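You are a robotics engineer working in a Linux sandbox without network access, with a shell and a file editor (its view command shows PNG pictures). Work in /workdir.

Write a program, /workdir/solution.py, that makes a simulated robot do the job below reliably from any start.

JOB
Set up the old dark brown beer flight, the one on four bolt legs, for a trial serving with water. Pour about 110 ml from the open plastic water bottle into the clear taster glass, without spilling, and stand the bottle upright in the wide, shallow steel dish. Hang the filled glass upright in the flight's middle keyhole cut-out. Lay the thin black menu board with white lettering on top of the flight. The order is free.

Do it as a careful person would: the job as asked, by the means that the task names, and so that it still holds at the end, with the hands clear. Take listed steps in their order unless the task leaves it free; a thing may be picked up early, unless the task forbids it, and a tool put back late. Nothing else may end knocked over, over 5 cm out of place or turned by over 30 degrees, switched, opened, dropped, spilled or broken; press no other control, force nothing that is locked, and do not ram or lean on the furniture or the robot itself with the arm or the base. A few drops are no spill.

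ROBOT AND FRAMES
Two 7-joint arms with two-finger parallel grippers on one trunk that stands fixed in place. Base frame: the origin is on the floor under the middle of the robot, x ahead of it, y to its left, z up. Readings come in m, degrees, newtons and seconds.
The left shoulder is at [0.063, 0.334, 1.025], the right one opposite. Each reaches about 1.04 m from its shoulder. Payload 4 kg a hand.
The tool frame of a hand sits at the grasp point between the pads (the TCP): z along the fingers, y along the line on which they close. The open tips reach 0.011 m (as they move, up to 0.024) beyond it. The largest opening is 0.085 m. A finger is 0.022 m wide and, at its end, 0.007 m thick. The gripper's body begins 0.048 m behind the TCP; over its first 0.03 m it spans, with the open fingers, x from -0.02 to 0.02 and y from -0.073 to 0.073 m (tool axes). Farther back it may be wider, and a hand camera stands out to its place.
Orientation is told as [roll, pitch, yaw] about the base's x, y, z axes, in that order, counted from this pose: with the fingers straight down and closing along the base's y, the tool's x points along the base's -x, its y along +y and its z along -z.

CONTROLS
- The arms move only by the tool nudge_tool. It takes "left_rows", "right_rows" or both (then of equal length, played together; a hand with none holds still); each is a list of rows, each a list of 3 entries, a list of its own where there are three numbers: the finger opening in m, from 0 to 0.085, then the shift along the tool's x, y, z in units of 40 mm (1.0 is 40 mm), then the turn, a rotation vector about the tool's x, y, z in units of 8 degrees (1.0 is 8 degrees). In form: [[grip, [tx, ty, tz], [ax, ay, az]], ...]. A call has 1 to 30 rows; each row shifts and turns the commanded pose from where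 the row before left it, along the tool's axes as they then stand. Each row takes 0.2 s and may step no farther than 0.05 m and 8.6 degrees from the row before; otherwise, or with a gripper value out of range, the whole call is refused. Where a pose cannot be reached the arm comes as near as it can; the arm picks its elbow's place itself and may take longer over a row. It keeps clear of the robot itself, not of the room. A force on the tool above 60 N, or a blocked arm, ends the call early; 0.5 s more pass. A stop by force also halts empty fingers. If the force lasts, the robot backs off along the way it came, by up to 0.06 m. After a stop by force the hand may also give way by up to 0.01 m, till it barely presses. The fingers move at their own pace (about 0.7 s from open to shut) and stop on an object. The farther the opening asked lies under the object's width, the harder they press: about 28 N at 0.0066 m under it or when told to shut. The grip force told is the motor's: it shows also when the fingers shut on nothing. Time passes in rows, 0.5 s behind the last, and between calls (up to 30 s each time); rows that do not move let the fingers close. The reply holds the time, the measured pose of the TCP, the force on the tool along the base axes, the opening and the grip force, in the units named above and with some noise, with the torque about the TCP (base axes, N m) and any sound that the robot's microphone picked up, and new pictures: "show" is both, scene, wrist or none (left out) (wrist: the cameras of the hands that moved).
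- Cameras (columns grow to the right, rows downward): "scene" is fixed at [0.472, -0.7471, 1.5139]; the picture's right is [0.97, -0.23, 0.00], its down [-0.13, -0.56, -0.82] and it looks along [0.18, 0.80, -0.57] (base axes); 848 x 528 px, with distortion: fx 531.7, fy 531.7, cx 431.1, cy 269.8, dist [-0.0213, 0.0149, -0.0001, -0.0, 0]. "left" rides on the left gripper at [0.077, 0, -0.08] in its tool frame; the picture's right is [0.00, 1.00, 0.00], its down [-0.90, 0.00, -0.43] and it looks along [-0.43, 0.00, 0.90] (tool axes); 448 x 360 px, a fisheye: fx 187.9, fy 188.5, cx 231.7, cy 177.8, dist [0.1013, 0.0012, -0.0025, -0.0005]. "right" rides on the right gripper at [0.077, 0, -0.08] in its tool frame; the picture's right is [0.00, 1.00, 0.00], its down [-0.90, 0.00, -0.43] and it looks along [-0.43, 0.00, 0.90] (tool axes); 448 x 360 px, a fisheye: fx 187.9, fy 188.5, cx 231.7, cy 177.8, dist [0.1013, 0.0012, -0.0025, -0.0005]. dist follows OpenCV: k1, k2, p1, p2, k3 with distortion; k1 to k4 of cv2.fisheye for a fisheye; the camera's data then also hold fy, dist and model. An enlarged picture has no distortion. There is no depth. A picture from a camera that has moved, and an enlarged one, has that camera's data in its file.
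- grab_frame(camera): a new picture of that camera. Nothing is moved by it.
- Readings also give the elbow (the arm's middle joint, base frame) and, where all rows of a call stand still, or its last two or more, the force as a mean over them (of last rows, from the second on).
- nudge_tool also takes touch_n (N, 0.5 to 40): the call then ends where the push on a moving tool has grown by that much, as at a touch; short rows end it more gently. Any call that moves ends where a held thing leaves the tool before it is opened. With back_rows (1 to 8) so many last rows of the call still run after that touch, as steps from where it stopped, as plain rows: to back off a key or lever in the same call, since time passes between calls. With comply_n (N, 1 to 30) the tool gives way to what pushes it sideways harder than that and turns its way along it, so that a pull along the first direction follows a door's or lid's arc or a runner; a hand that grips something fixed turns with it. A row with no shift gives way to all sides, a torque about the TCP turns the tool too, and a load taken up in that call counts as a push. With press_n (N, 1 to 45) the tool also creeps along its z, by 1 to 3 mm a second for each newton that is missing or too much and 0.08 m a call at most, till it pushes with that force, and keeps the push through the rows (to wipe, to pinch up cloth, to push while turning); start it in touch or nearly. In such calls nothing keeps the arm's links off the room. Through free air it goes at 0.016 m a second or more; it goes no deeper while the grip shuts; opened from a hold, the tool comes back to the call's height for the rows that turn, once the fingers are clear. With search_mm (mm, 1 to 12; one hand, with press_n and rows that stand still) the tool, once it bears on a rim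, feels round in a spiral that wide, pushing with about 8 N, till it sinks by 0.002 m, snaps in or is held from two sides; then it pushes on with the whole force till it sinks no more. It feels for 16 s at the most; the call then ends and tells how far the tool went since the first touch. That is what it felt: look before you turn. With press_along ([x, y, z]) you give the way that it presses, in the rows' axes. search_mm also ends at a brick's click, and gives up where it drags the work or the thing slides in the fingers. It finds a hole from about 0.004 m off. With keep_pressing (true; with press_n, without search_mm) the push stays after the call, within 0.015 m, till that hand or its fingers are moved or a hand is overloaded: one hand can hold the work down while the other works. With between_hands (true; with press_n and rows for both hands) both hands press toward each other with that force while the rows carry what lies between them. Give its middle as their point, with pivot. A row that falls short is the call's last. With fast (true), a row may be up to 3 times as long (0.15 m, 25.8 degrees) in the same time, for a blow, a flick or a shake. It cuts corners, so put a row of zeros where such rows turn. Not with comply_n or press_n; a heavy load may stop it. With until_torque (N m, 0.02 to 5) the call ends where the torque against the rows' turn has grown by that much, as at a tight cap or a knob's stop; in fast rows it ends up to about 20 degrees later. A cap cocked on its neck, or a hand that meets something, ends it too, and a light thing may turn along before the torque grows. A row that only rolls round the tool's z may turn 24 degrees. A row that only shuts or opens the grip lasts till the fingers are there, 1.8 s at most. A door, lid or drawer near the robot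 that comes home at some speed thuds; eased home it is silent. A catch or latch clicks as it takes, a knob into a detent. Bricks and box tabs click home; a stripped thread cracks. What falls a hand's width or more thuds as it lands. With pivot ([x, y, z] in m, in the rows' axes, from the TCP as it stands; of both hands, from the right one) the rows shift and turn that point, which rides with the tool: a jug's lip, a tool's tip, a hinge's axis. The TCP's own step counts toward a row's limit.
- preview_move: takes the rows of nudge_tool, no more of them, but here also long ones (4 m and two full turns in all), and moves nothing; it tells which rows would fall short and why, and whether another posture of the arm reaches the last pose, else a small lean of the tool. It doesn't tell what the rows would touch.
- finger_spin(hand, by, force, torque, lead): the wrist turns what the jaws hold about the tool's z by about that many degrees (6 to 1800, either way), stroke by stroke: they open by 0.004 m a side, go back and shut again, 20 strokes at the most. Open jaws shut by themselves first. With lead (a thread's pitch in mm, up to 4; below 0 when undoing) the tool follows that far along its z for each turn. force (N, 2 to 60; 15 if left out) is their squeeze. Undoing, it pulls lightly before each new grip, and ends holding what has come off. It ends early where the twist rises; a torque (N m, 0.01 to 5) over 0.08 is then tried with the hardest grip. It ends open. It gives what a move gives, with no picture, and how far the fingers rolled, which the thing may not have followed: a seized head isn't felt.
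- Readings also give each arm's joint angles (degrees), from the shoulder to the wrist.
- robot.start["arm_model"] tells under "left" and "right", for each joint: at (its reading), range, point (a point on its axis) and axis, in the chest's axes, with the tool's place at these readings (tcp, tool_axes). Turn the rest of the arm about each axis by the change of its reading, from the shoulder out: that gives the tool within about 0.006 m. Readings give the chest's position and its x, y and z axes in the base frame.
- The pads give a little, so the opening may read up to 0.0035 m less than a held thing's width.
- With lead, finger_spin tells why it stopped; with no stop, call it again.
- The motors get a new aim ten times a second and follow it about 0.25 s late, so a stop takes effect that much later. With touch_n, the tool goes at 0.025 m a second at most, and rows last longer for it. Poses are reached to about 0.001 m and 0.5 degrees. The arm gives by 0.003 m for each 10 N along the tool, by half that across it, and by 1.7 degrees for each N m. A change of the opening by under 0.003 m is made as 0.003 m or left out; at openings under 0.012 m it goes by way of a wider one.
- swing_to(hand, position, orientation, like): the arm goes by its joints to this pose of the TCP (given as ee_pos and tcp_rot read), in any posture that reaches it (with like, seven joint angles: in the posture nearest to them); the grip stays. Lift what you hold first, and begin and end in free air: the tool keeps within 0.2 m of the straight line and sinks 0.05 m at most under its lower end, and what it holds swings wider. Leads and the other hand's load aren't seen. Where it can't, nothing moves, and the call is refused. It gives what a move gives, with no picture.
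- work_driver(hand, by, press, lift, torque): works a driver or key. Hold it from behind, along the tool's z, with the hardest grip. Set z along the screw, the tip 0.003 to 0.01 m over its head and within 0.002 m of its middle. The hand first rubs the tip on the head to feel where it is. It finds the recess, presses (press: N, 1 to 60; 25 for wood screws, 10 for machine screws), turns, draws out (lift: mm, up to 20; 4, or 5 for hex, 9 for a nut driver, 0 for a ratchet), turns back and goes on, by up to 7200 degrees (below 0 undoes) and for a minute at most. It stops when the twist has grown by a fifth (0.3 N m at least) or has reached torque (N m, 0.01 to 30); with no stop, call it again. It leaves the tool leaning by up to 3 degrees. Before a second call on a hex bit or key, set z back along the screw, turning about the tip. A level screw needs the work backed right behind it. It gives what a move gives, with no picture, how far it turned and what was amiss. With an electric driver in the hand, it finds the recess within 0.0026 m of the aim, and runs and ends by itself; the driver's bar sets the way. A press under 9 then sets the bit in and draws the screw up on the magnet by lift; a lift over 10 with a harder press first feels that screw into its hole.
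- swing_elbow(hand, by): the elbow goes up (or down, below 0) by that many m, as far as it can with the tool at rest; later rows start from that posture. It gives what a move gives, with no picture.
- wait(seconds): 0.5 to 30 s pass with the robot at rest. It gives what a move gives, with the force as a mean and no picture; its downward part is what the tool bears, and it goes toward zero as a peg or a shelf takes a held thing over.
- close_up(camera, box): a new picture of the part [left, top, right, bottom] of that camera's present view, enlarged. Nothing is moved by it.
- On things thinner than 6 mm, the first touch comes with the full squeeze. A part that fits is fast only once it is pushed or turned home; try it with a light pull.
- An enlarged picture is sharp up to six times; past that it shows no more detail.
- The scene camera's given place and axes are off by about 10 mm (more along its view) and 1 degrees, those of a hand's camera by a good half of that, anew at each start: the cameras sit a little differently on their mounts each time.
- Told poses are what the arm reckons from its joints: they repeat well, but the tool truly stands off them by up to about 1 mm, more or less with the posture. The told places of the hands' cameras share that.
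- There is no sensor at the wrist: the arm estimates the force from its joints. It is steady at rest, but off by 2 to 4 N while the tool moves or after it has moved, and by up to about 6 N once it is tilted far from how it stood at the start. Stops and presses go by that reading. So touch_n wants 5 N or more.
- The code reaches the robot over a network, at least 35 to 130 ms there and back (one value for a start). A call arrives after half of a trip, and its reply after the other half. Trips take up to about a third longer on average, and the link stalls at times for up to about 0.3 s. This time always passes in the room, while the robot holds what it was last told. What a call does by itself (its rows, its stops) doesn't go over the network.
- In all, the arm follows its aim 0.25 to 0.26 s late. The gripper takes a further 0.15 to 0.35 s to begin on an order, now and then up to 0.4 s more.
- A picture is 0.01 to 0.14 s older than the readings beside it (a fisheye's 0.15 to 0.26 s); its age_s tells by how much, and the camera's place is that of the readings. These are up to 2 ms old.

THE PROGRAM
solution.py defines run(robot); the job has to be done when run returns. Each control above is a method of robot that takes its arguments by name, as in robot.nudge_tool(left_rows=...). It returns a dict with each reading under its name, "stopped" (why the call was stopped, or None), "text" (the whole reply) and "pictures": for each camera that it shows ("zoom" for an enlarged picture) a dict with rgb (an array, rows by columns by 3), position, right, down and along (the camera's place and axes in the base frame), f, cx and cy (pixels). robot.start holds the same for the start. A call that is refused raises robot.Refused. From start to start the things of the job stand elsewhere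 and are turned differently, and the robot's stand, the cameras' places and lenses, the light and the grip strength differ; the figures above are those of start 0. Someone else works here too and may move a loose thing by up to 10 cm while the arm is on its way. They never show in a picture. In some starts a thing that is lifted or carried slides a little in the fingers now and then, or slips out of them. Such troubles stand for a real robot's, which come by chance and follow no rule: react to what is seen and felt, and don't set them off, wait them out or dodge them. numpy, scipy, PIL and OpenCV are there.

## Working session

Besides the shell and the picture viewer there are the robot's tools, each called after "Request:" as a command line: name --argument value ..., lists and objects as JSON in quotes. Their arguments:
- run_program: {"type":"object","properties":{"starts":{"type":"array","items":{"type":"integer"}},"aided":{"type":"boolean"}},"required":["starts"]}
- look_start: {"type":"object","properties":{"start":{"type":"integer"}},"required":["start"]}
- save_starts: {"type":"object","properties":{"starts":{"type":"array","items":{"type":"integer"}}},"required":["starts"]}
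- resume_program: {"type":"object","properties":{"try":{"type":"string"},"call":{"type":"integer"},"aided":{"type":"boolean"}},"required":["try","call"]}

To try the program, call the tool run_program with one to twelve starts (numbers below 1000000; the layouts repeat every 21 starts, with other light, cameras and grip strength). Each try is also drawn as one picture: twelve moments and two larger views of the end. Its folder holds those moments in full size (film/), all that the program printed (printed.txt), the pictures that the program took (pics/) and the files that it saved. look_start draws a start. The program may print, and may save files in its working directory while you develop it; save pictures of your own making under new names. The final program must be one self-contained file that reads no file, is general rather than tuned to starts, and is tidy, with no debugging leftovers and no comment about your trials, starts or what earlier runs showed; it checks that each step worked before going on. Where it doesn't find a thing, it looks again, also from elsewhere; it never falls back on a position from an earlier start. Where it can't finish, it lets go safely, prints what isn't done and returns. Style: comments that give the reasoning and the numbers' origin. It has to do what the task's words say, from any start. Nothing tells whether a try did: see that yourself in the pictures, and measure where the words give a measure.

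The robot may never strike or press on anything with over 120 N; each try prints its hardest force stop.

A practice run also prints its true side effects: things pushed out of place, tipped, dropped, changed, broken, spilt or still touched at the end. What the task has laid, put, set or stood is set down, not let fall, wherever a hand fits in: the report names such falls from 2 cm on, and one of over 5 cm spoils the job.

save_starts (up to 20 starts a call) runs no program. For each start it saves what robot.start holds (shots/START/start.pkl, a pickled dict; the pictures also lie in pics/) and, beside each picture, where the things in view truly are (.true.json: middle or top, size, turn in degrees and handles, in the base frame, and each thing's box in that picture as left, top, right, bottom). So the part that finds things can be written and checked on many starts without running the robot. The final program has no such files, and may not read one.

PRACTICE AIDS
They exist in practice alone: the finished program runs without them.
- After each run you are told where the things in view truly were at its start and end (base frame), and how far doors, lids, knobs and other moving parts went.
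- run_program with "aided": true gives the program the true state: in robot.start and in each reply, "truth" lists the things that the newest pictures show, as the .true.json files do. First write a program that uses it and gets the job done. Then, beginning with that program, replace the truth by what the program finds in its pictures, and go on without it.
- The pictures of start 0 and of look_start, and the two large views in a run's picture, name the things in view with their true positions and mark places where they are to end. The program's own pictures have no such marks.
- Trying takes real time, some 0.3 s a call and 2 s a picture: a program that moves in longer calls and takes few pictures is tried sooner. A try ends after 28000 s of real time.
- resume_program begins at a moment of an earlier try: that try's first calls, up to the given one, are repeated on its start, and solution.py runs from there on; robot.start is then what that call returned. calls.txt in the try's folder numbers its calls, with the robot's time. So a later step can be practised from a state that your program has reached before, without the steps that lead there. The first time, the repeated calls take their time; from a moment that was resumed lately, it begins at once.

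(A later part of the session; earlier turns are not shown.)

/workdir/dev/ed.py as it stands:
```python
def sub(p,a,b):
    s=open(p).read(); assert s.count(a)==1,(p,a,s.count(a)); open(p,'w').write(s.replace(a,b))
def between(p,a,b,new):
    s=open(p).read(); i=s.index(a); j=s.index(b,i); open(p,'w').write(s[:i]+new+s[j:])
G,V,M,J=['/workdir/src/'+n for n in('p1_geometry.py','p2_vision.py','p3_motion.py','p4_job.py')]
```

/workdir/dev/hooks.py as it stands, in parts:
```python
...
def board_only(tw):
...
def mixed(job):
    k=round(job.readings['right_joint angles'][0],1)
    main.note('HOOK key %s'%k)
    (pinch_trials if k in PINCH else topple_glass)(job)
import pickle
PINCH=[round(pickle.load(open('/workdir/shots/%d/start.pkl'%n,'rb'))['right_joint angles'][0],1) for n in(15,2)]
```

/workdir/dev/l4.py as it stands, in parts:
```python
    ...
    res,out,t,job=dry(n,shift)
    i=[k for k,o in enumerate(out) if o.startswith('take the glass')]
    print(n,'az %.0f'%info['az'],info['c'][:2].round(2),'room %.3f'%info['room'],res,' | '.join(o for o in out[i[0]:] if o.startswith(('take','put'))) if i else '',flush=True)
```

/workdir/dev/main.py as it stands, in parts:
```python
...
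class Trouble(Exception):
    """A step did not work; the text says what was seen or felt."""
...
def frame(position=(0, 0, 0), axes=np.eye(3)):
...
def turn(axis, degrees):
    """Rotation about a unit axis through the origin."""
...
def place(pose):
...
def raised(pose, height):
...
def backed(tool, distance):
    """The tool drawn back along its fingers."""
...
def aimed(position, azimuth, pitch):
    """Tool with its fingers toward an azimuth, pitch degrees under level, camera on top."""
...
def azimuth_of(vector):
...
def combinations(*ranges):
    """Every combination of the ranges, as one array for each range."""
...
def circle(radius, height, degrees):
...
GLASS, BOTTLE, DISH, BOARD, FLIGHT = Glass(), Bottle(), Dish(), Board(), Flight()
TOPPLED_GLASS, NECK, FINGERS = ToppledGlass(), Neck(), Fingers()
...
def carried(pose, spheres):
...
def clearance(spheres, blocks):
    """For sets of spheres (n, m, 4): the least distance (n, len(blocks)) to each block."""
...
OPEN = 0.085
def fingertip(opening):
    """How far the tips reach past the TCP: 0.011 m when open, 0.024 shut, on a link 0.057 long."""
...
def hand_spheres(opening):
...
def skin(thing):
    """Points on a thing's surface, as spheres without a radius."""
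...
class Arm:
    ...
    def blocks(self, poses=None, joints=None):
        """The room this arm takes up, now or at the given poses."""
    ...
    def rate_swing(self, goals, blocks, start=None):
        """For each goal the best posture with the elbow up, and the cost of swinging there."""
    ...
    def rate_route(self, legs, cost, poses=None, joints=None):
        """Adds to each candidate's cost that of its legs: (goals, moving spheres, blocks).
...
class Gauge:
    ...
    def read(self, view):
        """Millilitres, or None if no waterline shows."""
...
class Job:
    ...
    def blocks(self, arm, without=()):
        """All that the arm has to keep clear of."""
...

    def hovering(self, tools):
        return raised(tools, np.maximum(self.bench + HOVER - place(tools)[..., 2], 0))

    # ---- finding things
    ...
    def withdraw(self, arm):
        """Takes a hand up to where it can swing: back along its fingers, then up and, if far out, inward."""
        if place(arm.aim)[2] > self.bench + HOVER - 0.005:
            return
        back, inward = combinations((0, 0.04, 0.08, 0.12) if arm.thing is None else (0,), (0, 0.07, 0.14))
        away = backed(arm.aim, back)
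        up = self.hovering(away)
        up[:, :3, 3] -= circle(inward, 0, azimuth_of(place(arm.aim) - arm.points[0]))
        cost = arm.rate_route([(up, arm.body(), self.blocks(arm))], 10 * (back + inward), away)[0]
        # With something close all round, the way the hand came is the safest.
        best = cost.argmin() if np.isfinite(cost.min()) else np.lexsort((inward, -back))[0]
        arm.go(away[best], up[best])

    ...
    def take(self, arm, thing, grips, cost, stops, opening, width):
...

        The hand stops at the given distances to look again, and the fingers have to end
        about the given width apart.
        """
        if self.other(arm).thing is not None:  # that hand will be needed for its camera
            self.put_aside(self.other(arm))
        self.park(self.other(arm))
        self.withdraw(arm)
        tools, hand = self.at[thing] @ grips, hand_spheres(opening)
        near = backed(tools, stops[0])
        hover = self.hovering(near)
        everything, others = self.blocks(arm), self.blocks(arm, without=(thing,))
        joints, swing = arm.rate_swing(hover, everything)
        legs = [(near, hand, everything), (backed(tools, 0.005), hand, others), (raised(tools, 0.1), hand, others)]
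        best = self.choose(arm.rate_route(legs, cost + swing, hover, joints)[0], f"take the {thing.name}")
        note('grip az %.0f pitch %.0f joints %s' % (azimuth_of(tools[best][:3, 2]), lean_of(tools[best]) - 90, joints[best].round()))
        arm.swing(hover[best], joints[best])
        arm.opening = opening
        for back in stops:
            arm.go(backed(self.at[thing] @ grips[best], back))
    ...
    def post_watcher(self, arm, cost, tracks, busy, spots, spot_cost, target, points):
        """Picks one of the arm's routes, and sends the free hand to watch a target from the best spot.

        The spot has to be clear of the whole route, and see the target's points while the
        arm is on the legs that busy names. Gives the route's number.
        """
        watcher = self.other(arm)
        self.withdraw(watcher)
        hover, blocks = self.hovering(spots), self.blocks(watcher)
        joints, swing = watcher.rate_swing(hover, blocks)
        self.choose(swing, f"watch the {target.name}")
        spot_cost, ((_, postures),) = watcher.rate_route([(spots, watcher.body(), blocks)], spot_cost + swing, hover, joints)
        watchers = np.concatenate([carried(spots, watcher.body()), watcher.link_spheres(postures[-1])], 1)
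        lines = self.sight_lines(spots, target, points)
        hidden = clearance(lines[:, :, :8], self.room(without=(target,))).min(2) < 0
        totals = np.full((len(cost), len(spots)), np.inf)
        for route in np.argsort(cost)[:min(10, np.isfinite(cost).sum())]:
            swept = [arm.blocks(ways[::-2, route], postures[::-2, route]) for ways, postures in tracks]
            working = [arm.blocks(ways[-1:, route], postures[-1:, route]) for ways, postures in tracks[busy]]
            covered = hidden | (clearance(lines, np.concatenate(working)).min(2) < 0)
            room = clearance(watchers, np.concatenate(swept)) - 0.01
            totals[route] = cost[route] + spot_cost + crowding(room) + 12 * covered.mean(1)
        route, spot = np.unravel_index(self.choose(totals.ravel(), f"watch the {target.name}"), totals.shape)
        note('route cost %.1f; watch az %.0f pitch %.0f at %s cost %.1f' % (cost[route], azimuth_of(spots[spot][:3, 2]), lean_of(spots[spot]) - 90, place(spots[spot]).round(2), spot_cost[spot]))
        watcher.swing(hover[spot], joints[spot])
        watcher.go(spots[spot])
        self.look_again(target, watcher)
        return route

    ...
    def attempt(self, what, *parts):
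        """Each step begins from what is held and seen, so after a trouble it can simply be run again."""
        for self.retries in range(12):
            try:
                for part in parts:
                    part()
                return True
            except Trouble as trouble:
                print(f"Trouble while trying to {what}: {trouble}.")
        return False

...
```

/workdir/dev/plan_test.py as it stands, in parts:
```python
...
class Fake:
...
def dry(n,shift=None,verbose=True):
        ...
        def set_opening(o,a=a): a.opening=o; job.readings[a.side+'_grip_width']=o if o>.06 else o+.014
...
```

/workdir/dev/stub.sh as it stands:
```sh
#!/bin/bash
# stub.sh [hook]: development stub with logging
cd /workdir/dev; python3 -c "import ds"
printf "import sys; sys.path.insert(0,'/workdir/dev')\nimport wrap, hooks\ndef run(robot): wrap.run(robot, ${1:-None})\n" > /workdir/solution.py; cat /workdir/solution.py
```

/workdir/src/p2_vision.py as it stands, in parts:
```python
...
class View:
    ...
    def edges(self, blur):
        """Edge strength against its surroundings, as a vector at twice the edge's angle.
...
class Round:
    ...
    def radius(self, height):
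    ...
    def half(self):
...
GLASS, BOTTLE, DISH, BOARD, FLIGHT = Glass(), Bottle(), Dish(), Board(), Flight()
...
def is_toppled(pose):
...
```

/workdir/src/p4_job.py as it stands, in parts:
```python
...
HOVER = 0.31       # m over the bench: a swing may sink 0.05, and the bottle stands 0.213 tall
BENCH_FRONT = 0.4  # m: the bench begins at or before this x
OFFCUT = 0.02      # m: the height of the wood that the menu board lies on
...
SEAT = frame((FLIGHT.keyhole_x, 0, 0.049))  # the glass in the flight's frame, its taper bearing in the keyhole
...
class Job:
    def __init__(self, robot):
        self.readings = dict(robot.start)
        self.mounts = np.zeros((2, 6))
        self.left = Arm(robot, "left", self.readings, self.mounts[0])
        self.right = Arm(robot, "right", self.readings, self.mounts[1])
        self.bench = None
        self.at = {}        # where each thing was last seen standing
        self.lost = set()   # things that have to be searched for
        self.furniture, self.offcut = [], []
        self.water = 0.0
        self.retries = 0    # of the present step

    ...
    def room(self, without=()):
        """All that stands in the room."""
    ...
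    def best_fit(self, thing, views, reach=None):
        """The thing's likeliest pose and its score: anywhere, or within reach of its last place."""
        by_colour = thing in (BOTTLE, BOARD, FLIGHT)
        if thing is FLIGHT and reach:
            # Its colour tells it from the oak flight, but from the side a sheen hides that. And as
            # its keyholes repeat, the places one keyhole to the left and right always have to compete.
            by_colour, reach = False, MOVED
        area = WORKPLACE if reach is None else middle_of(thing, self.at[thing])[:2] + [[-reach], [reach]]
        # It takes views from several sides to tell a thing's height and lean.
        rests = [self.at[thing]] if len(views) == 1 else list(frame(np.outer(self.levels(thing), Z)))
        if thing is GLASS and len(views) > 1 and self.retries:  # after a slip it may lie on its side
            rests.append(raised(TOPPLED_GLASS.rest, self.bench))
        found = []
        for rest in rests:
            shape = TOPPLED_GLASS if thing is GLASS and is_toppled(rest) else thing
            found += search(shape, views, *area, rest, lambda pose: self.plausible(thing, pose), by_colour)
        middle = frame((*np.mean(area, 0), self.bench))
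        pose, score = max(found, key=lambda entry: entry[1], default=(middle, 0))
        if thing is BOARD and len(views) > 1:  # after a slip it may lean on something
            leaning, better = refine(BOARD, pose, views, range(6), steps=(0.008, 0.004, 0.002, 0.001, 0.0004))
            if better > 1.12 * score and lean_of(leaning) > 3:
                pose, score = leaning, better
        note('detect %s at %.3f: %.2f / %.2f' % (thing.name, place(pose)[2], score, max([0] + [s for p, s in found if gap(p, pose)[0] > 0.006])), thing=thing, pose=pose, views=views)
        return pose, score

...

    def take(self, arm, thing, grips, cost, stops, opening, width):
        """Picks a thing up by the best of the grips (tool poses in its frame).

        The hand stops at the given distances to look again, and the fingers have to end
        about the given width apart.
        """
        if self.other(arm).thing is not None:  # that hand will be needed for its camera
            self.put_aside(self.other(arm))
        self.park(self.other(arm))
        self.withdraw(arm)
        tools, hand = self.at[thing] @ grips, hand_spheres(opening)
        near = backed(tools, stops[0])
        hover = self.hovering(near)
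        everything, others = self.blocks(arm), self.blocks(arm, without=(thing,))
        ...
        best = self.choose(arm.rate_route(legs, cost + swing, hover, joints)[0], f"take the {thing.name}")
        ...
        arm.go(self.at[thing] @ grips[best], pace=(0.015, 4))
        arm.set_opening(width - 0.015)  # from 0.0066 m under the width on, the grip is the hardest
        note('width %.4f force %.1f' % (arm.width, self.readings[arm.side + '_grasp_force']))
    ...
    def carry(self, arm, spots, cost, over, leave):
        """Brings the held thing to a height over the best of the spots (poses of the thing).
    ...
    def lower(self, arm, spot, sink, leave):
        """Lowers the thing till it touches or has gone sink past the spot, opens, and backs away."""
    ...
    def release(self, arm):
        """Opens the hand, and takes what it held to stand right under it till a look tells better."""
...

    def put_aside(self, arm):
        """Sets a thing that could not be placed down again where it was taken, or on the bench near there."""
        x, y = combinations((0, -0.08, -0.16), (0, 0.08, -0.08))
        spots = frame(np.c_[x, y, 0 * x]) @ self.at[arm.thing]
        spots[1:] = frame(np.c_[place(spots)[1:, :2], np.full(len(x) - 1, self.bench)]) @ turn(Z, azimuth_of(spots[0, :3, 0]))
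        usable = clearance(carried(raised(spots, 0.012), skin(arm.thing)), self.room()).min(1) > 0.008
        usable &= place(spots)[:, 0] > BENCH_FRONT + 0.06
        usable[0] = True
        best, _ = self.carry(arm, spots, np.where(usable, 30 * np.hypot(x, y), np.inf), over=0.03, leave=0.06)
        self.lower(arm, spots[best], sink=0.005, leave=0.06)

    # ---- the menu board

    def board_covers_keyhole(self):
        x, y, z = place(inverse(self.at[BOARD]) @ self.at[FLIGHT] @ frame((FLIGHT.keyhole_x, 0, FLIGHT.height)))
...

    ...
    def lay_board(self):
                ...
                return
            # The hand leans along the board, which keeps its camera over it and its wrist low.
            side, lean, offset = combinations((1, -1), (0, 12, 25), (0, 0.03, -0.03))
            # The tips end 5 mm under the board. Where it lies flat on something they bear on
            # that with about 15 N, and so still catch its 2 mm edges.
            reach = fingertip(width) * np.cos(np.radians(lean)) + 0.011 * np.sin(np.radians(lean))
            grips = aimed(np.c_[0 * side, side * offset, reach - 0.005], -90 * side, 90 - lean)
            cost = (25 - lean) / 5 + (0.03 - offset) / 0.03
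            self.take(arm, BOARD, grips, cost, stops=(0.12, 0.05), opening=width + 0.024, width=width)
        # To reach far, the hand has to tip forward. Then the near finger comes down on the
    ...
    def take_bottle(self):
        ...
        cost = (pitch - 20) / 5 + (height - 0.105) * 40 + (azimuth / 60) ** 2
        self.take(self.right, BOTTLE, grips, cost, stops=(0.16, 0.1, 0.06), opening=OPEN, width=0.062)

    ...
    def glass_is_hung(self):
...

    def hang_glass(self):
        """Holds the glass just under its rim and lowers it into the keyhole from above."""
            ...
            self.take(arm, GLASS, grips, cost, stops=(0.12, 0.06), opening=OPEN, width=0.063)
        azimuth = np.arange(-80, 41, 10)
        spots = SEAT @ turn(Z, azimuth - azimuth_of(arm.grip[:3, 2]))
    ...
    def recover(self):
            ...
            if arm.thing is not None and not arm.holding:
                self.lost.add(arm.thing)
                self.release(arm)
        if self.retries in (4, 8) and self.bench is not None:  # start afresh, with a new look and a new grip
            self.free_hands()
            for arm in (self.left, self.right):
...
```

View /workdir/runs/032_start14/film.png

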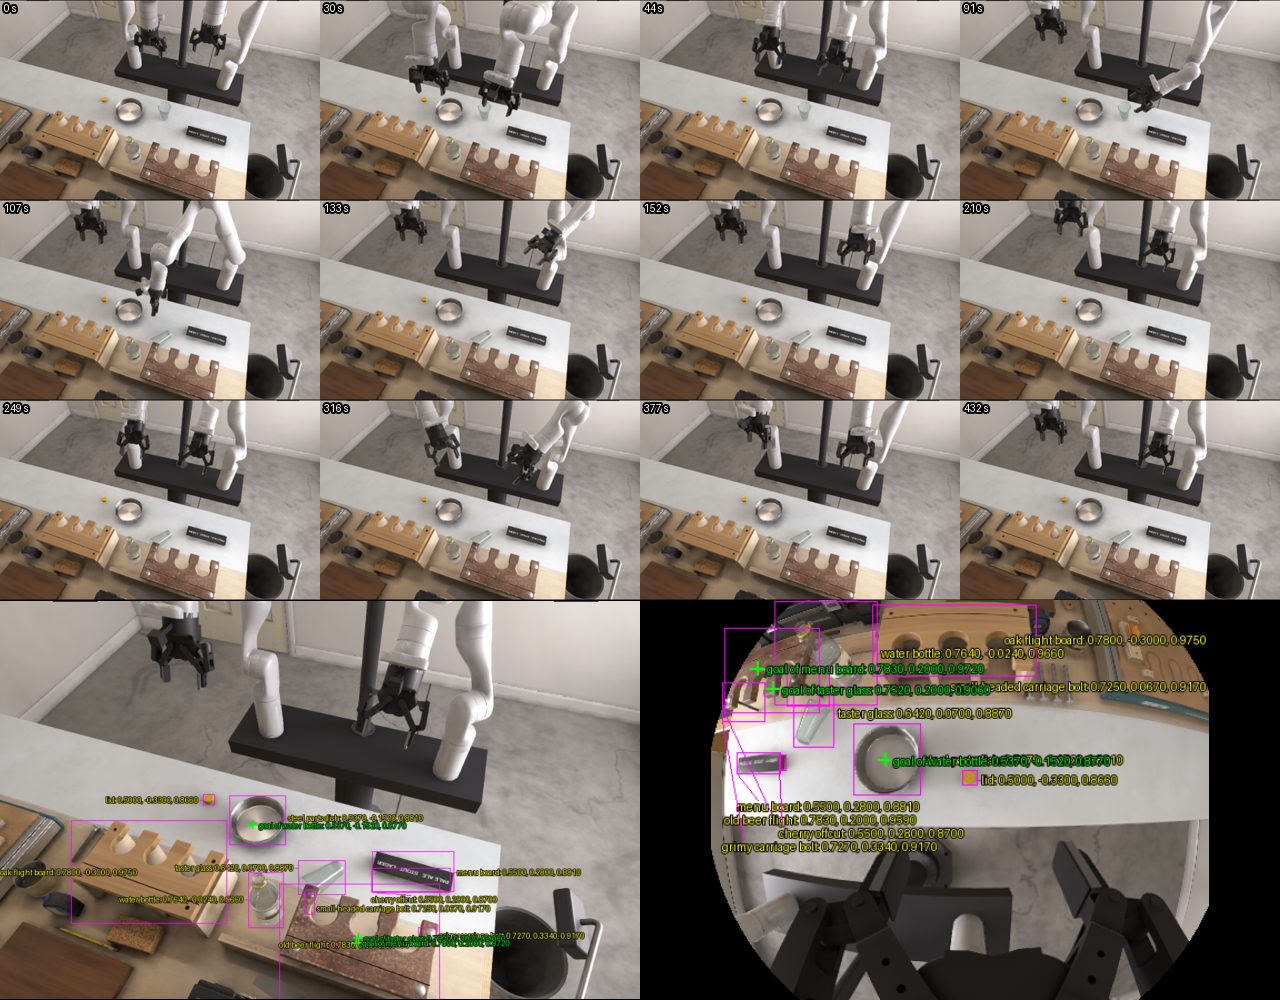

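```bash
cd /workdir/dev; cat > e70.py <<'EOF'
from ed import *
# the width follows from the thing and the grip
sub(J,'''    def take(self, arm, thing, grips, cost, stops, opening, width):
        """Picks a thing up by the best of the grips (tool poses in its frame).

        The hand stops at the given distances to look again, and the fingers have to end
        about the given width apart.
        """''','''    def take(self, arm, thing, grips, cost, stops, opening):
        """Picks a thing up by the best of the grips (tool poses in its frame).

        On its way in, the hand stops at the given distances to look again.
        """''')
sub(J,'''        arm.set_opening(width - 0.015)  # from''','''        width = 2 * float(BOARD.half[0] if thing is BOARD else thing.radius(place(grips[best])[2]))
        arm.set_opening(width - 0.015)  # from''')
sub(J,"opening=width + 0.024, width=width)","opening=width + 0.024)")
sub(J,"opening=OPEN, width=0.062)","opening=OPEN)")
between(J,"    def put_aside(self, arm):","    # ---- the menu board",'''    def put_aside(self, arm):
        """Sets the held thing down where it was taken, or upright on the bench near there."""
        taken = self.at[arm.thing]
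        spins = range(-180, 180, 30) if is_toppled(taken) else (azimuth_of(taken[:3, 0]),)
        x, y, spin = combinations((0, -0.08, -0.16), (0, 0.08, -0.08), spins)
        spots = frame(np.c_[x, y, 0 * x] + [*place(taken)[:2], self.bench]) @ turn(Z, spin)
        usable = clearance(carried(raised(spots, 0.012), skin(arm.thing)), self.room()).min(1) > 0.008
        usable &= place(spots)[:, 0] > BENCH_FRONT + 0.06
        if not is_toppled(taken):
            spots[0], usable[0] = taken, True
        best, _ = self.carry(arm, spots, np.where(usable, 30 * np.hypot(x, y), np.inf), over=0.03, leave=0.06)
        self.lower(arm, spots[best], sink=0.005, leave=0.06)

''')
between(J,"    def hang_glass(self):","        azimuth = np.arange(-80, 41, 10)",'''    def stand_glass_up(self):
        """Takes the toppled glass wherever along it there is room, and stands it on the bench."""
        if self.left.thing is None:
            roll, pitch, height = combinations(range(-30, 31, 10), range(3, 41, 8), (0.04, 0.055, 0.07, 0.085))
            grips = aimed(np.outer(height, Z), roll, pitch)  # its own x points down, so these come from above
            cost = abs(roll) / 20 + abs(pitch - 27) / 10 + 50 * abs(height - 0.07)
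            self.take(self.left, GLASS, grips, cost, stops=(0.12, 0.06), opening=OPEN)
        self.put_aside(self.left)

    def hang_glass(self):
        """Holds the glass just under its rim and lowers it into the keyhole from above."""
        arm, sunk = self.left, FLIGHT.height - place(SEAT)[2]
        if is_toppled(self.at[GLASS]):
            self.stand_glass_up()
        if arm.thing is None:
            if self.glass_is_hung():
                return
            if self.board_covers_keyhole():
                raise Trouble("the menu board covers the keyhole")
            azimuth, pitch = combinations(range(-120, 76, 10), (25, 35, 45))
            # As low as it can be with the fingertips 7 mm over the plank when the glass hangs.
            below = 0.011 * np.cos(np.radians(pitch)) + fingertip(0.064) * np.sin(np.radians(pitch))
            grips = frame(axes=self.at[GLASS][:3, :3].T) @ aimed(np.outer(sunk + 0.007 + below, Z), azimuth, pitch)
            cost = abs(pitch - 30) / 10 + ((azimuth + 20) / 70) ** 2
            self.take(arm, GLASS, grips, cost, stops=(0.12, 0.06), opening=OPEN)
''')
sub(J,'''        if thing is GLASS and len(views) > 1 and self.retries:  # after a slip it may lie on its side''','''        if thing is GLASS and len(views) > 1 and GLASS in self.dropped:  # then it may lie on its side''')
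sub(J,'''        self.lost = set()   # things that have to be searched for
''','''        self.lost = set()   # things that have to be searched for
        self.dropped = set()
''')
sub(J,'''                self.lost.add(arm.thing)
                self.release(arm)
        if self.retries in''','''                self.lost.add(arm.thing)
                self.dropped.add(arm.thing)
                self.release(arm)
        if self.retries in''')
# flat board
sub(J,'''combinations((1, -1), (0, 12, 25), (0, 0.03, -0.03))
            # The tips end 5 mm under the board. Where it lies flat on something they bear on
            # that with about 15 N, and so still catch its 2 mm edges.
''','''combinations((1, -1), (12, 25), (0, 0.03, -0.03))
            # The tips are sent 5 mm past the board on its offcut. Where it lies flat, they are sent
            # 8 mm, so that their corners bear on the ground with about 20 N and catch its 2 mm edges.
            on_offcut = abs(place(self.at[BOARD])[2] - self.bench - OFFCUT) < 0.005
''')
sub(J,"reach - 0.005], -90 * side","reach - (0.005 if on_offcut else 0.008)], -90 * side")
EOF
python3 e70.py; sed -n '/    def lay_board/,/To reach far/p' ../src/p4_job.py; grep -n "def between" -A12 ed.py; cat plan_test.py; grep -n "def radius" -A4 ../src/p2_vision.py; grep -n "^BOTTLE\|^GLASS" -A4 ../src/p2_vision.py
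```

```text
    def lay_board(self):
        """Pinches the board by its long edges and lays it on the strip behind the keyholes."""
        arm, width = self.left, 2 * BOARD.half[0]
        if arm.thing is None:
            if self.board_is_laid():
                return
            # The hand leans along the board, which keeps its camera over it and its wrist low.
            side, lean, offset = combinations((1, -1), (12, 25), (0, 0.03, -0.03))
            # The tips are sent 5 mm past the board on its offcut. Where it lies flat, they are sent
            # 8 mm, so that their corners bear on the ground with about 20 N and catch its 2 mm edges.
            on_offcut = abs(place(self.at[BOARD])[2] - self.bench - OFFCUT) < 0.005
            reach = fingertip(width) * np.cos(np.radians(lean)) + 0.011 * np.sin(np.radians(lean))
            grips = aimed(np.c_[0 * side, side * offset, reach - (0.005 if on_offcut else 0.008)], -90 * side, 90 - lean)
            cost = (25 - lean) / 5 + (0.03 - offset) / 0.03
            self.take(arm, BOARD, grips, cost, stops=(0.12, 0.05), opening=width + 0.024)
        # To reach far, the hand has to tip forward. Then the near finger comes down on the
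3:def between(p,a,b,new):
4-    s=open(p).read(); i=s.index(a); j=s.index(b,i); open(p,'w').write(s[:i]+new+s[j:])
5-G,V,M,J=['/workdir/src/'+n for n in('p1_geometry.py','p2_vision.py','p3_motion.py','p4_job.py')]
# dry run of the planner on a layout, with a fake robot that follows my own kinematics
from ds import *
import main
class Fake:
    class Refused(Exception): pass
    def __init__(s,n): s.start=pickle.load(open(f'/workdir/shots/{n}/start.pkl','rb'))
def dry(n,shift=None,verbose=True):
    job=Job(Fake(n)); T=truth_of(n)
    for m in range(n+21,40,21):
        for k,v in truth_of(m).items(): T.setdefault(k,v)
    out=[]; main.note=lambda t,**d: out.append(t)
    job.bench=.86
    for th in THINGS: job.at[th]=T[th.name]
    job.furniture=[block(job.at[FLIGHT],(np.ptp(x)/2,np.ptp(y)/2),*z,middle=(np.mean(x),np.mean(y))) for x,y,z in FURNITURE]
    if shift: shift(job)
    job.offcut=[block(job.at[BOARD],(0.02,0.1),-OFFCUT,0)]
    def setq(a,q):
        p=a.forward(q[None])[0][0]; job.readings[a.side+'_joint angles']=q; job.readings[a.side+'_ee_pos']=place(p)
        job.readings[a.side+'_tcp_rot']=Rotation.from_matrix(p[:3,:3]@FINGERS_DOWN).as_euler('xyz',degrees=True)
    for a in(job.left,job.right):
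        def swing(goal,q,a=a):
            setq(a,a.solve(np.array(q,float)[None],goal[None],20)[0][0]); a.aim=goal
        def follow(poses,a=a,**k):
            q=a.joints[None]
            for p in poses: q,m=a.solve(q,p[None],2)
            setq(a,q[0]); a.aim=poses[-1]
            if m[0]>.004: return 'short'
        def set_opening(o,a=a): a.opening=o; job.readings[a.side+'_grip_width']=o if o>.06 else o+.014
        a.swing,a.follow,a.set_opening=swing,follow,set_opening
        p,az,pi=SURVEY[-1]; swing(aimed(np.multiply(p,(1,a.sign,1)),a.sign*az,pi),(10,0,0,80,10,55,-45))
    job.look_again=lambda *a:None; job.check_grip=lambda *a:None
    def dose(way,g=None): job.tip(way,READY,88); job.water=110
    job.dose=dose
    t=time.time(); res='ok'
    try:
        for st in(job.lay_board,job.hang_glass,job.pour,job.stand_bottle): st()
        for a in(job.left,job.right): job.withdraw(a)
    except Trouble as e: res='FAIL %s'%e
    return res,out,time.time()-t,job
if __name__=='__main__':
    for n in map(int,sys.argv[2:]):
        res,out,t,job=dry(n)
        if sys.argv[1]=='v': print(n,res,'%.0fs'%t); print('\n'.join(out))
        else: print(n,res,'%.0fs'%t,' | '.join(o.split(': ')[1].replace(' of ','/').replace(', cost','') for o in out if ', cost' in o and 'park' not in o))
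101:    def radius(self, height):
102-        return np.interp(height, *np.transpose(self.profile))
103-
104-    @property
105-    def height(self):
242:GLASS, BOTTLE, DISH, BOARD, FLIGHT = Glass(), Bottle(), Dish(), Board(), Flight()
243-TOPPLED_GLASS, NECK, FINGERS = ToppledGlass(), Neck(), Fingers()
244-
245-
246-def middle_of(thing, pose):
```

```bash
cd /workdir/dev; python3 -c "
import ds,main,numpy as np
print([2*float(main.BOTTLE.radius(h)) for h in(.105,.122)],[2*float(main.GLASS.radius(h)) for h in(.04,.055,.07,.085,.09)])"
cat > l5.py <<'EOF'
from plan_test import *
for n,foot,mid in[(13,(.5469,-.0675),(.598,-.059)),(14,(.5973,.1008),(.642,.07)),(10,(.6801,-.0074),(.722,.025)),(5,(.5188,-.1469),(.569,-.166))]:
    def shift(job):
        job.pour=job.stand_bottle=lambda:None
        az=azimuth_of(np.r_[np.subtract(mid,foot),0])
        job.at[GLASS]=frame((*foot,.86))@turn(Z,az)@TOPPLED_GLASS.rest
    res,out,t,job=dry(n,shift)
    i=[k for k,o in enumerate(out) if o.startswith('take the glass')]
    print(n,res,'%.0fs'%t,' | '.join(o for o in out[i[0]:] if o.startswith(('take','put','grip'))) if i else '',flush=True)
EOF
python3 l5.py & python3 l4.py 5 14; wait
```

```text
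[0.064271875, 0.0641125] [0.051371428571428575, 0.05488571428571429, 0.05840000000000001, 0.06191428571428572, 0.06308571428571429]
13 ok 7s take the glass: 1 of 140, cost 21.4 | grip az -71 pitch 70 joints [ 27.  37.   0.  35. -14.  94. -37.] | put the glass down: 27 of 972, cost 18.4 | put spot 17 level 0.07 swerve 0.12 az -50 lean 0 | take the glass: 43 of 60, cost 1.2 | grip az -10 pitch 35 joints [ 61.  -1.  -0. 109.  59.  48. -83.] | put the glass down: 75 of 117, cost 2.2 | put spot 9 level 0.14 swerve 0.00 az 10 lean 0
14 az 111 [0.49 0.11] room 0.029 ok take the glass: 85 of 140, cost 1.5 | put the glass down: 100 of 972, cost 0.8 | put spot 7 level 0.07 swerve 0.00 az 30 lean 0 | take the glass: 45 of 60, cost 0.8 | put the glass down: 75 of 117, cost 2.2 | put spot 10 level 0.14 swerve 0.00 az 20 lean 0
14 FAIL there is no clear way to take the glass 3s take the glass: 0 of 140, cost inf
16 az -161 [0.41 0.2 ] room 0.060 FAIL there is no clear way to put the glass down take the glass: 85 of 140, cost 0.6 | put the glass down: 0 of 972, cost inf
10 FAIL there is no clear way to take the glass 3s take the glass: 0 of 140, cost inf
5 FAIL there is no clear way to take the glass 3s take the glass: 0 of 140, cost inf
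2 az -96 [0.54 0.06] room 0.004 ok take the glass: 35 of 140, cost 3.9 | put the glass down: 153 of 972, cost 2.9 | put spot 3 level 0.07 swerve 0.00 az -80 lean 0 | take the glass: 43 of 60, cost 1.1 | put the glass down: 83 of 117, cost 2.4 | put spot 4 level 0.14 swerve 0.00 az -40 lean 0
0 az 143 [0.57 0.1 ] room 0.005 ok take the glass: 50 of 140, cost 5.3 | put the glass down: 91 of 972, cost 1.5 | put spot 7 level 0.07 swerve 0.00 az 30 lean 0 | take the glass: 40 of 60, cost 0.8 | put the glass down: 69 of 117, cost 2.2 | put spot 9 level 0.14 swerve 0.00 az 10 lean 0
13 az 64 [0.46 0.  ] room 0.052 FAIL there is no clear way to put the glass down take the glass: 61 of 140, cost 1.1 | put the glass down: 0 of 972, cost inf
10 az 65 [0.65 0.11] room 0.011 FAIL there is no clear way to put the glass down take the glass: 2 of 140, cost 15.3 | put the glass down: 0 of 972, cost inf
11 az 134 [0.52 0.03] room 0.040 ok take the glass: 81 of 140, cost 1.9 | put the glass down: 96 of 972, cost 0.8 | put spot 6 level 0.07 swerve 0.00 az 0 lean 0 | take the glass: 45 of 60, cost 0.7 | put the glass down: 64 of 117, cost 2.2 | put spot 9 level 0.14 swerve 0.00 az 10 lean 0
18 az -107 [0.47 0.08] room 0.019 ok take the glass: 53 of 140, cost 2.4 | put the glass down: 62 of 972, cost 0.9 | put spot 3 level 0.07 swerve 0.00 az -90 lean 0 | take the glass: 40 of 60, cost 1.2 | put the glass down: 80 of 117, cost 2.5 | put spot 4 level 0.14 swerve 0.00 az -40 lean 0
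3 az -126 [0.49 0.  ] room 0.034 ok take the glass: 55 of 140, cost 2.9 | put the glass down: 61 of 972, cost 0.9 | put spot 3 level 0.07 swerve 0.00 az -80 lean 0 | take the glass: 45 of 60, cost 1.1 | put the glass down: 80 of 117, cost 2.5 | put spot 4 level 0.14 swerve 0.00 az -40 lean 0
6 az 108 [0.63 0.08] room 0.017 ok take the glass: 54 of 140, cost 2.4 | put the glass down: 165 of 972, cost 0.9 | put spot 7 level 0.07 swerve 0.00 az 30 lean 0 | take the glass: 35 of 60, cost 0.8 | put the glass down: 69 of 117, cost 2.2 | put spot 9 level 0.14 swerve 0.00 az 10 lean 0
3 az 3 [0.57 0.04] room 0.013 ok take the glass: 5 of 140, cost 10.2 | put the glass down: 35 of 972, cost 1.8 | put spot 8 level 0.14 swerve 0.00 az 50 lean 0 | take the glass: 44 of 60, cost 1.0 | put the glass down: 86 of 117, cost 2.1 | put spot 9 level 0.14 swerve 0.00 az 10 lean 0
16 az 124 [0.51 0.15] room 0.009 ok take the glass: 47 of 140, cost 7.3 | put the glass down: 31 of 972, cost 0.8 | put spot 7 level 0.07 swerve 0.00 az 20 lean 0 | take the glass: 44 of 60, cost 0.9 | put the glass down: 76 of 117, cost 2.1 | put spot 10 level 0.14 swerve 0.00 az 20 lean 0
14 az 157 [0.51 0.11] room 0.044 ok take the glass: 71 of 140, cost 4.4 | put the glass down: 141 of 972, cost 0.8 | put spot 3 level 0.07 swerve 0.00 az -100 lean 0 | take the glass: 41 of 60, cost 1.1 | put the glass down: 73 of 117, cost 2.2 | put spot 5 level 0.14 swerve 0.00 az -30 lean 0
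8 az 87 [ 0.49 -0.02] room 0.036 ok take the glass: 69 of 140, cost 1.4 | put the glass down: 107 of 972, cost 0.9 | put spot 7 level 0.07 swerve 0.00 az 30 lean 0 | take the glass: 46 of 60, cost 0.9 | put the glass down: 82 of 117, cost 2.2 | put spot 9 level 0.14 swerve 0.00 az 10 lean 0
```

```bash
cd /workdir; for d in runs/0{1,2,3}*; do f=$d/printed.txt; [ -f $f ] && grep -H -E "slipped out|left the tool" $f | sed 's/Trouble while trying to//' | cut -c1-170; done | grep -v "^runs/03[012]"; ls runs | wc -l
```

```text
runs/018_start12/printed.txt: lay the menu board on the flight: the left arm stopped: stopped in row 6 (left hand): the held thing left the tool; the commanded pose is no
runs/020_start44/printed.txt: lay the menu board on the flight: the left arm stopped: stopped in row 1 (left hand): the held thing left the tool; the commanded pose is no
runs/024_start15/printed.txt: lay the menu board on the flight: the left arm stopped: stopped in row 29 (left hand): the held thing left the tool; the commanded pose is n
runs/026_start100/printed.txt: hang the glass: the left arm stopped: stopped in row 7 (left hand): the held thing left the tool; the commanded pose is now the measured on
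runs/026_start102/printed.txt: hang the glass: the left arm stopped: stopped in row 7 (left hand): the held thing left the tool; the commanded pose is now the measured on
runs/026_start108/printed.txt: hang the glass: the left arm stopped: stopped in row 8 (left hand): the held thing left the tool; the commanded pose is now the measured on
runs/026_start109/printed.txt: lay the menu board on the flight: the left arm stopped: stopped in row 9 (left hand): the held thing left the tool; the commanded pose is n
runs/026_start109/printed.txt: lay the menu board on the flight: the left arm stopped: stopped in row 6 (left hand): the held thing left the tool; the commanded pose is n
runs/026_start109/printed.txt: lay the menu board on the flight: the left arm stopped: stopped in row 30 (left hand): the held thing left the tool; the commanded pose is 
runs/028_start110/printed.txt: lay the menu board on the flight: the left arm stopped: stopped in row 5 (left hand): the held thing left the tool; the commanded pose is n
runs/028_start110/printed.txt: lay the menu board on the flight: the left arm stopped: stopped in row 6 (left hand): the held thing left the tool; the commanded pose is n
runs/028_start110/printed.txt: pour the water: the right arm stopped: stopped in row 17 (right hand): the held thing left the tool; the commanded pose is now the measured
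98
```

```bash
cd /workdir/dev; cat > l6.py <<'EOF'
from plan_test import *
for n,foot,mid in[(14,(.5973,.1008),(.642,.07)),(10,(.6801,-.0074),(.722,.025)),(5,(.5188,-.1469),(.569,-.166))]:
    def shift(job):
        job.pour=job.stand_bottle=lambda:None
        az=azimuth_of(np.r_[np.subtract(mid,foot),0])
        job.at[GLASS]=frame((*foot,.86))@turn(Z,az)@TOPPLED_GLASS.rest
    res,out,t,job=dry(n,shift)
    arm=job.left
    for flip in(0,180):
      roll, pitch, height = combinations(range(-30, 31, 10), range(-37, 41, 8), (0.04, 0.055, 0.07, 0.085))
      grips = aimed(np.outer(height, Z), roll, pitch)@turn(Z,flip)
      tools, hand = job.at[GLASS] @ grips, hand_spheres(OPEN)
      others=job.blocks(arm,without=(GLASS,))
      c=clearance(carried(backed(tools,.005),hand),others)
      ok=c.min(1)>.002
      near=backed(tools,.12); hover=job.hovering(near); everything=job.blocks(arm)
      joints,swing=arm.rate_swing(hover,everything)
      legs = [(near, hand, everything), (backed(tools, 0.005), hand, others), (raised(tools, 0.1), hand, others)]
      tot=arm.rate_route(legs, swing, hover, joints)[0]
      print(n,flip,'hand clear',ok.sum(),'pitch>0',(ok&(pitch>0)).sum(),'swing ok',np.isfinite(swing).sum(),(np.isfinite(swing)&(pitch>0)).sum(),'all',np.isfinite(tot).sum(),(np.isfinite(tot)&(pitch>0)).sum(),tot.min().round(1),'pitch',pitch[tot.argmin()])
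EOF
python3 l6.py
```

```text
14 0 hand clear 84 pitch>0 15 swing ok 131 1 all 66 0 0.9 pitch -21.0
14 180 hand clear 99 pitch>0 28 swing ok 131 1 all 64 0 2.9 pitch -21.0
10 0 hand clear 0 pitch>0 0 swing ok 61 9 all 0 0 inf pitch -37.0
10 180 hand clear 0 pitch>0 0 swing ok 61 9 all 0 0 inf pitch -37.0
5 0 hand clear 89 pitch>0 43 swing ok 89 0 all 31 0 2.4 pitch -21.0
5 180 hand clear 112 pitch>0 66 swing ok 93 0 all 31 0 2.2 pitch -21.0
```

```bash
cd /workdir/dev; cat > e71.py <<'EOF'
from ed import *
sub(J,'''    def hovering(self, tools):
        return raised(tools, np.maximum(self.bench + HOVER - place(tools)[..., 2], 0))
''','''    def hovering(self, arm, tools, inward=0):
        """Poses over these, high enough to swing; drawn toward the shoulder, they stay in reach."""
        tools = frame(circle(-inward, 0, azimuth_of(place(tools) - arm.points[0]))) @ tools
        return raised(tools, np.maximum(self.bench + HOVER - place(tools)[..., 2], 0))
''')
sub(J,'''        up = self.hovering(away)
        up[:, :3, 3] -= circle(inward, 0, azimuth_of(place(arm.aim) - arm.points[0]))
''','''        up = self.hovering(arm, away, inward)
''')
sub(J,'''        tools, hand = self.at[thing] @ grips, hand_spheres(opening)
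        near = backed(tools, stops[0])
        hover = self.hovering(near)
''','''        inward = np.repeat((0, 0.14), len(grips))
        grips, cost = np.r_[grips, grips], np.r_[cost, cost + 3]
        tools, hand = self.at[thing] @ grips, hand_spheres(opening)
        near = backed(tools, stops[0])
        hover = self.hovering(arm, near, inward)
''')
sub(J,"self.hovering(spots)","self.hovering(watcher, spots)")
sub(J,"combinations((0, -0.08, -0.16), (0, 0.08, -0.08), spins)","combinations((0, -0.08, 0.08, -0.16), (0, 0.08, -0.08), spins)")
EOF
python3 e71.py; grep -n "hovering" ../src/*.py; grep -n "def circle" -A6 ../src/p1_geometry.py;  grep -n "def azimuth_of" -A4 ../src/p1_geometry.py; python3 l5.py & python3 l4.py 5 14; wait
```

```text
../src/p4_job.py:134:    def hovering(self, arm, tools, inward=0):
../src/p4_job.py:286:        up = self.hovering(arm, away, inward)
../src/p4_job.py:321:        hover = self.hovering(arm, near, inward)
../src/p4_job.py:370:        hover, blocks = self.hovering(watcher, spots), self.blocks(watcher)
66:def azimuth_of(vector):
67-    return np.degrees(np.arctan2(vector[..., 1], vector[..., 0]))
68-
69-
70-def lean_of(pose):
13 ok 7s take the glass: 8 of 280, cost 8.2 | grip az 9 pitch 86 joints [ 37.  31.   0.  42.   3. 105. -45.] | put the glass down: 37 of 1296, cost 9.2 | put spot 56 level 0.14 swerve 0.00 az 60 lean 0 | take the glass: 45 of 120, cost 1.1 | grip az 10 pitch 35 joints [  81.   11.    0.   95.   56.   81. -104.] | put the glass down: 87 of 117, cost 2.0 | put spot 9 level 0.14 swerve 0.00 az 10 lean 0
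14 az 111 [0.49 0.11] room 0.029 ok take the glass: 183 of 280, cost 1.5 | put the glass down: 212 of 1296, cost 0.8 | put spot 7 level 0.07 swerve 0.00 az 30 lean 0 | take the glass: 89 of 120, cost 0.8 | put the glass down: 75 of 117, cost 2.2 | put spot 10 level 0.14 swerve 0.00 az 20 lean 0
16 az -161 [0.41 0.2 ] room 0.060 ok take the glass: 180 of 280, cost 0.6 | put the glass down: 21 of 1296, cost 4.3 | put spot 100 level 0.07 swerve 0.00 az -60 lean 0 | take the glass: 85 of 120, cost 1.0 | put the glass down: 74 of 117, cost 2.3 | put spot 5 level 0.14 swerve 0.00 az -30 lean 0
14 ok 8s take the glass: 11 of 280, cost 11.3 | grip az 36 pitch 79 joints [32. 21.  0. 58. 10. 96.  3.] | put the glass down: 53 of 1296, cost 9.1 | put spot 7 level 0.14 swerve 0.00 az 40 lean 0 | take the glass: 38 of 120, cost 6.9 | grip az -60 pitch 25 joints [-18.  10.   0. 105. 108. -69. -70.] | put the glass down: 59 of 117, cost 2.6 | put spot 6 level 0.14 swerve 0.00 az -20 lean 0
10 FAIL there is no clear way to take the glass 2s take the glass: 0 of 280, cost inf
2 az -96 [0.54 0.06] room 0.004 ok take the glass: 98 of 280, cost 3.9 | put the glass down: 184 of 1296, cost 2.9 | put spot 3 level 0.07 swerve 0.00 az -80 lean 0 | take the glass: 90 of 120, cost 1.1 | put the glass down: 83 of 117, cost 2.4 | put spot 4 level 0.14 swerve 0.00 az -40 lean 0
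5 ok 6s take the glass: 4 of 280, cost 12.8 | grip az -101 pitch 70 joints [ 30.  31.  -0.  46. -19.  96. -11.] | put the glass down: 67 of 1296, cost 9.9 | put spot 5 level 0.07 swerve -0.12 az -50 lean 0 | take the glass: 84 of 120, cost 1.6 | grip az -30 pitch 25 joints [ 66.   4.  -0. 113. -94. -33.  78.] | put the glass down: 83 of 117, cost 2.6 | put spot 8 level 0.14 swerve 0.00 az 0 lean 0
0 az 143 [0.57 0.1 ] room 0.005 ok take the glass: 111 of 280, cost 5.3 | put the glass down: 91 of 1296, cost 1.5 | put spot 7 level 0.07 swerve 0.00 az 30 lean 0 | take the glass: 83 of 120, cost 0.8 | put the glass down: 69 of 117, cost 2.2 | put spot 9 level 0.14 swerve 0.00 az 10 lean 0
13 az 64 [0.46 0.  ] room 0.052 ok take the glass: 144 of 280, cost 1.1 | put the glass down: 78 of 1296, cost 4.2 | put spot 87 level 0.07 swerve 0.00 az -90 lean 0 | take the glass: 89 of 120, cost 1.4 | put the glass down: 74 of 117, cost 2.4 | put spot 5 level 0.14 swerve 0.00 az -30 lean 0
10 az 65 [0.65 0.11] room 0.011 ok take the glass: 15 of 280, cost 13.3 | put the glass down: 164 of 1296, cost 0.8 | put spot 7 level 0.07 swerve 0.00 az 30 lean 0 | take the glass: 91 of 120, cost 0.9 | put the glass down: 74 of 117, cost 2.1 | put spot 9 level 0.14 swerve 0.00 az 10 lean 0
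11 az 134 [0.52 0.03] room 0.040 ok take the glass: 172 of 280, cost 1.9 | put the glass down: 163 of 1296, cost 0.8 | put spot 6 level 0.07 swerve 0.00 az 0 lean 0 | take the glass: 92 of 120, cost 0.7 | put the glass down: 64 of 117, cost 2.2 | put spot 9 level 0.14 swerve 0.00 az 10 lean 0
18 az -107 [0.47 0.08] room 0.019 ok take the glass: 129 of 280, cost 2.4 | put the glass down: 81 of 1296, cost 0.9 | put spot 3 level 0.07 swerve 0.00 az -90 lean 0 | take the glass: 80 of 120, cost 1.2 | put the glass down: 80 of 117, cost 2.5 | put spot 4 level 0.14 swerve 0.00 az -40 lean 0
3 az -126 [0.49 0.  ] room 0.034 ok take the glass: 132 of 280, cost 2.9 | put the glass down: 139 of 1296, cost 0.9 | put spot 3 level 0.07 swerve 0.00 az -80 lean 0 | take the glass: 89 of 120, cost 1.1 | put the glass down: 80 of 117, cost 2.5 | put spot 4 level 0.14 swerve 0.00 az -40 lean 0
6 az 108 [0.63 0.08] room 0.017 ok take the glass: 118 of 280, cost 2.4 | put the glass down: 165 of 1296, cost 0.9 | put spot 7 level 0.07 swerve 0.00 az 30 lean 0 | take the glass: 71 of 120, cost 0.8 | put the glass down: 69 of 117, cost 2.2 | put spot 9 level 0.14 swerve 0.00 az 10 lean 0
3 az 3 [0.57 0.04] room 0.013 ok take the glass: 24 of 280, cost 10.2 | put the glass down: 77 of 1296, cost 1.8 | put spot 8 level 0.14 swerve 0.00 az 50 lean 0 | take the glass: 87 of 120, cost 1.0 | put the glass down: 86 of 117, cost 2.1 | put spot 9 level 0.14 swerve 0.00 az 10 lean 0
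16 az 124 [0.51 0.15] room 0.009 ok take the glass: 94 of 280, cost 7.3 | put the glass down: 129 of 1296, cost 0.8 | put spot 7 level 0.07 swerve 0.00 az 20 lean 0 | take the glass: 89 of 120, cost 0.9 | put the glass down: 76 of 117, cost 2.1 | put spot 10 level 0.14 swerve 0.00 az 20 lean 0
14 az 157 [0.51 0.11] room 0.044 ok take the glass: 154 of 280, cost 4.4 | put the glass down: 192 of 1296, cost 0.8 | put spot 3 level 0.07 swerve 0.00 az -100 lean 0 | take the glass: 87 of 120, cost 1.1 | put the glass down: 73 of 117, cost 2.2 | put spot 5 level 0.14 swerve 0.00 az -30 lean 0
8 az 87 [ 0.49 -0.02] room 0.036 ok take the glass: 159 of 280, cost 1.4 | put the glass down: 152 of 1296, cost 0.9 | put spot 7 level 0.07 swerve 0.00 az 30 lean 0 | take the glass: 88 of 120, cost 0.9 | put the glass down: 82 of 117, cost 2.2 | put spot 9 level 0.14 swerve 0.00 az 10 lean 0
```

```bash
cd /workdir/dev; python3 - <<'EOF'
s=open('hooks.py').read()
s=s.replace("(pinch_trials if k in PINCH else topple_glass)(job)","(board_only(20 if k==PINCH[0] else -15) if k in PINCH else topple_glass)(job)")
open('hooks.py','w').write(s)
EOF
./stub.sh hooks.mixed; cat ../solution.py
```

```text
import sys; sys.path.insert(0,'/workdir/dev')
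import wrap, hooks
def run(robot): wrap.run(robot, hooks.mixed)
import sys; sys.path.insert(0,'/workdir/dev')
import wrap, hooks
def run(robot): wrap.run(robot, hooks.mixed)
```

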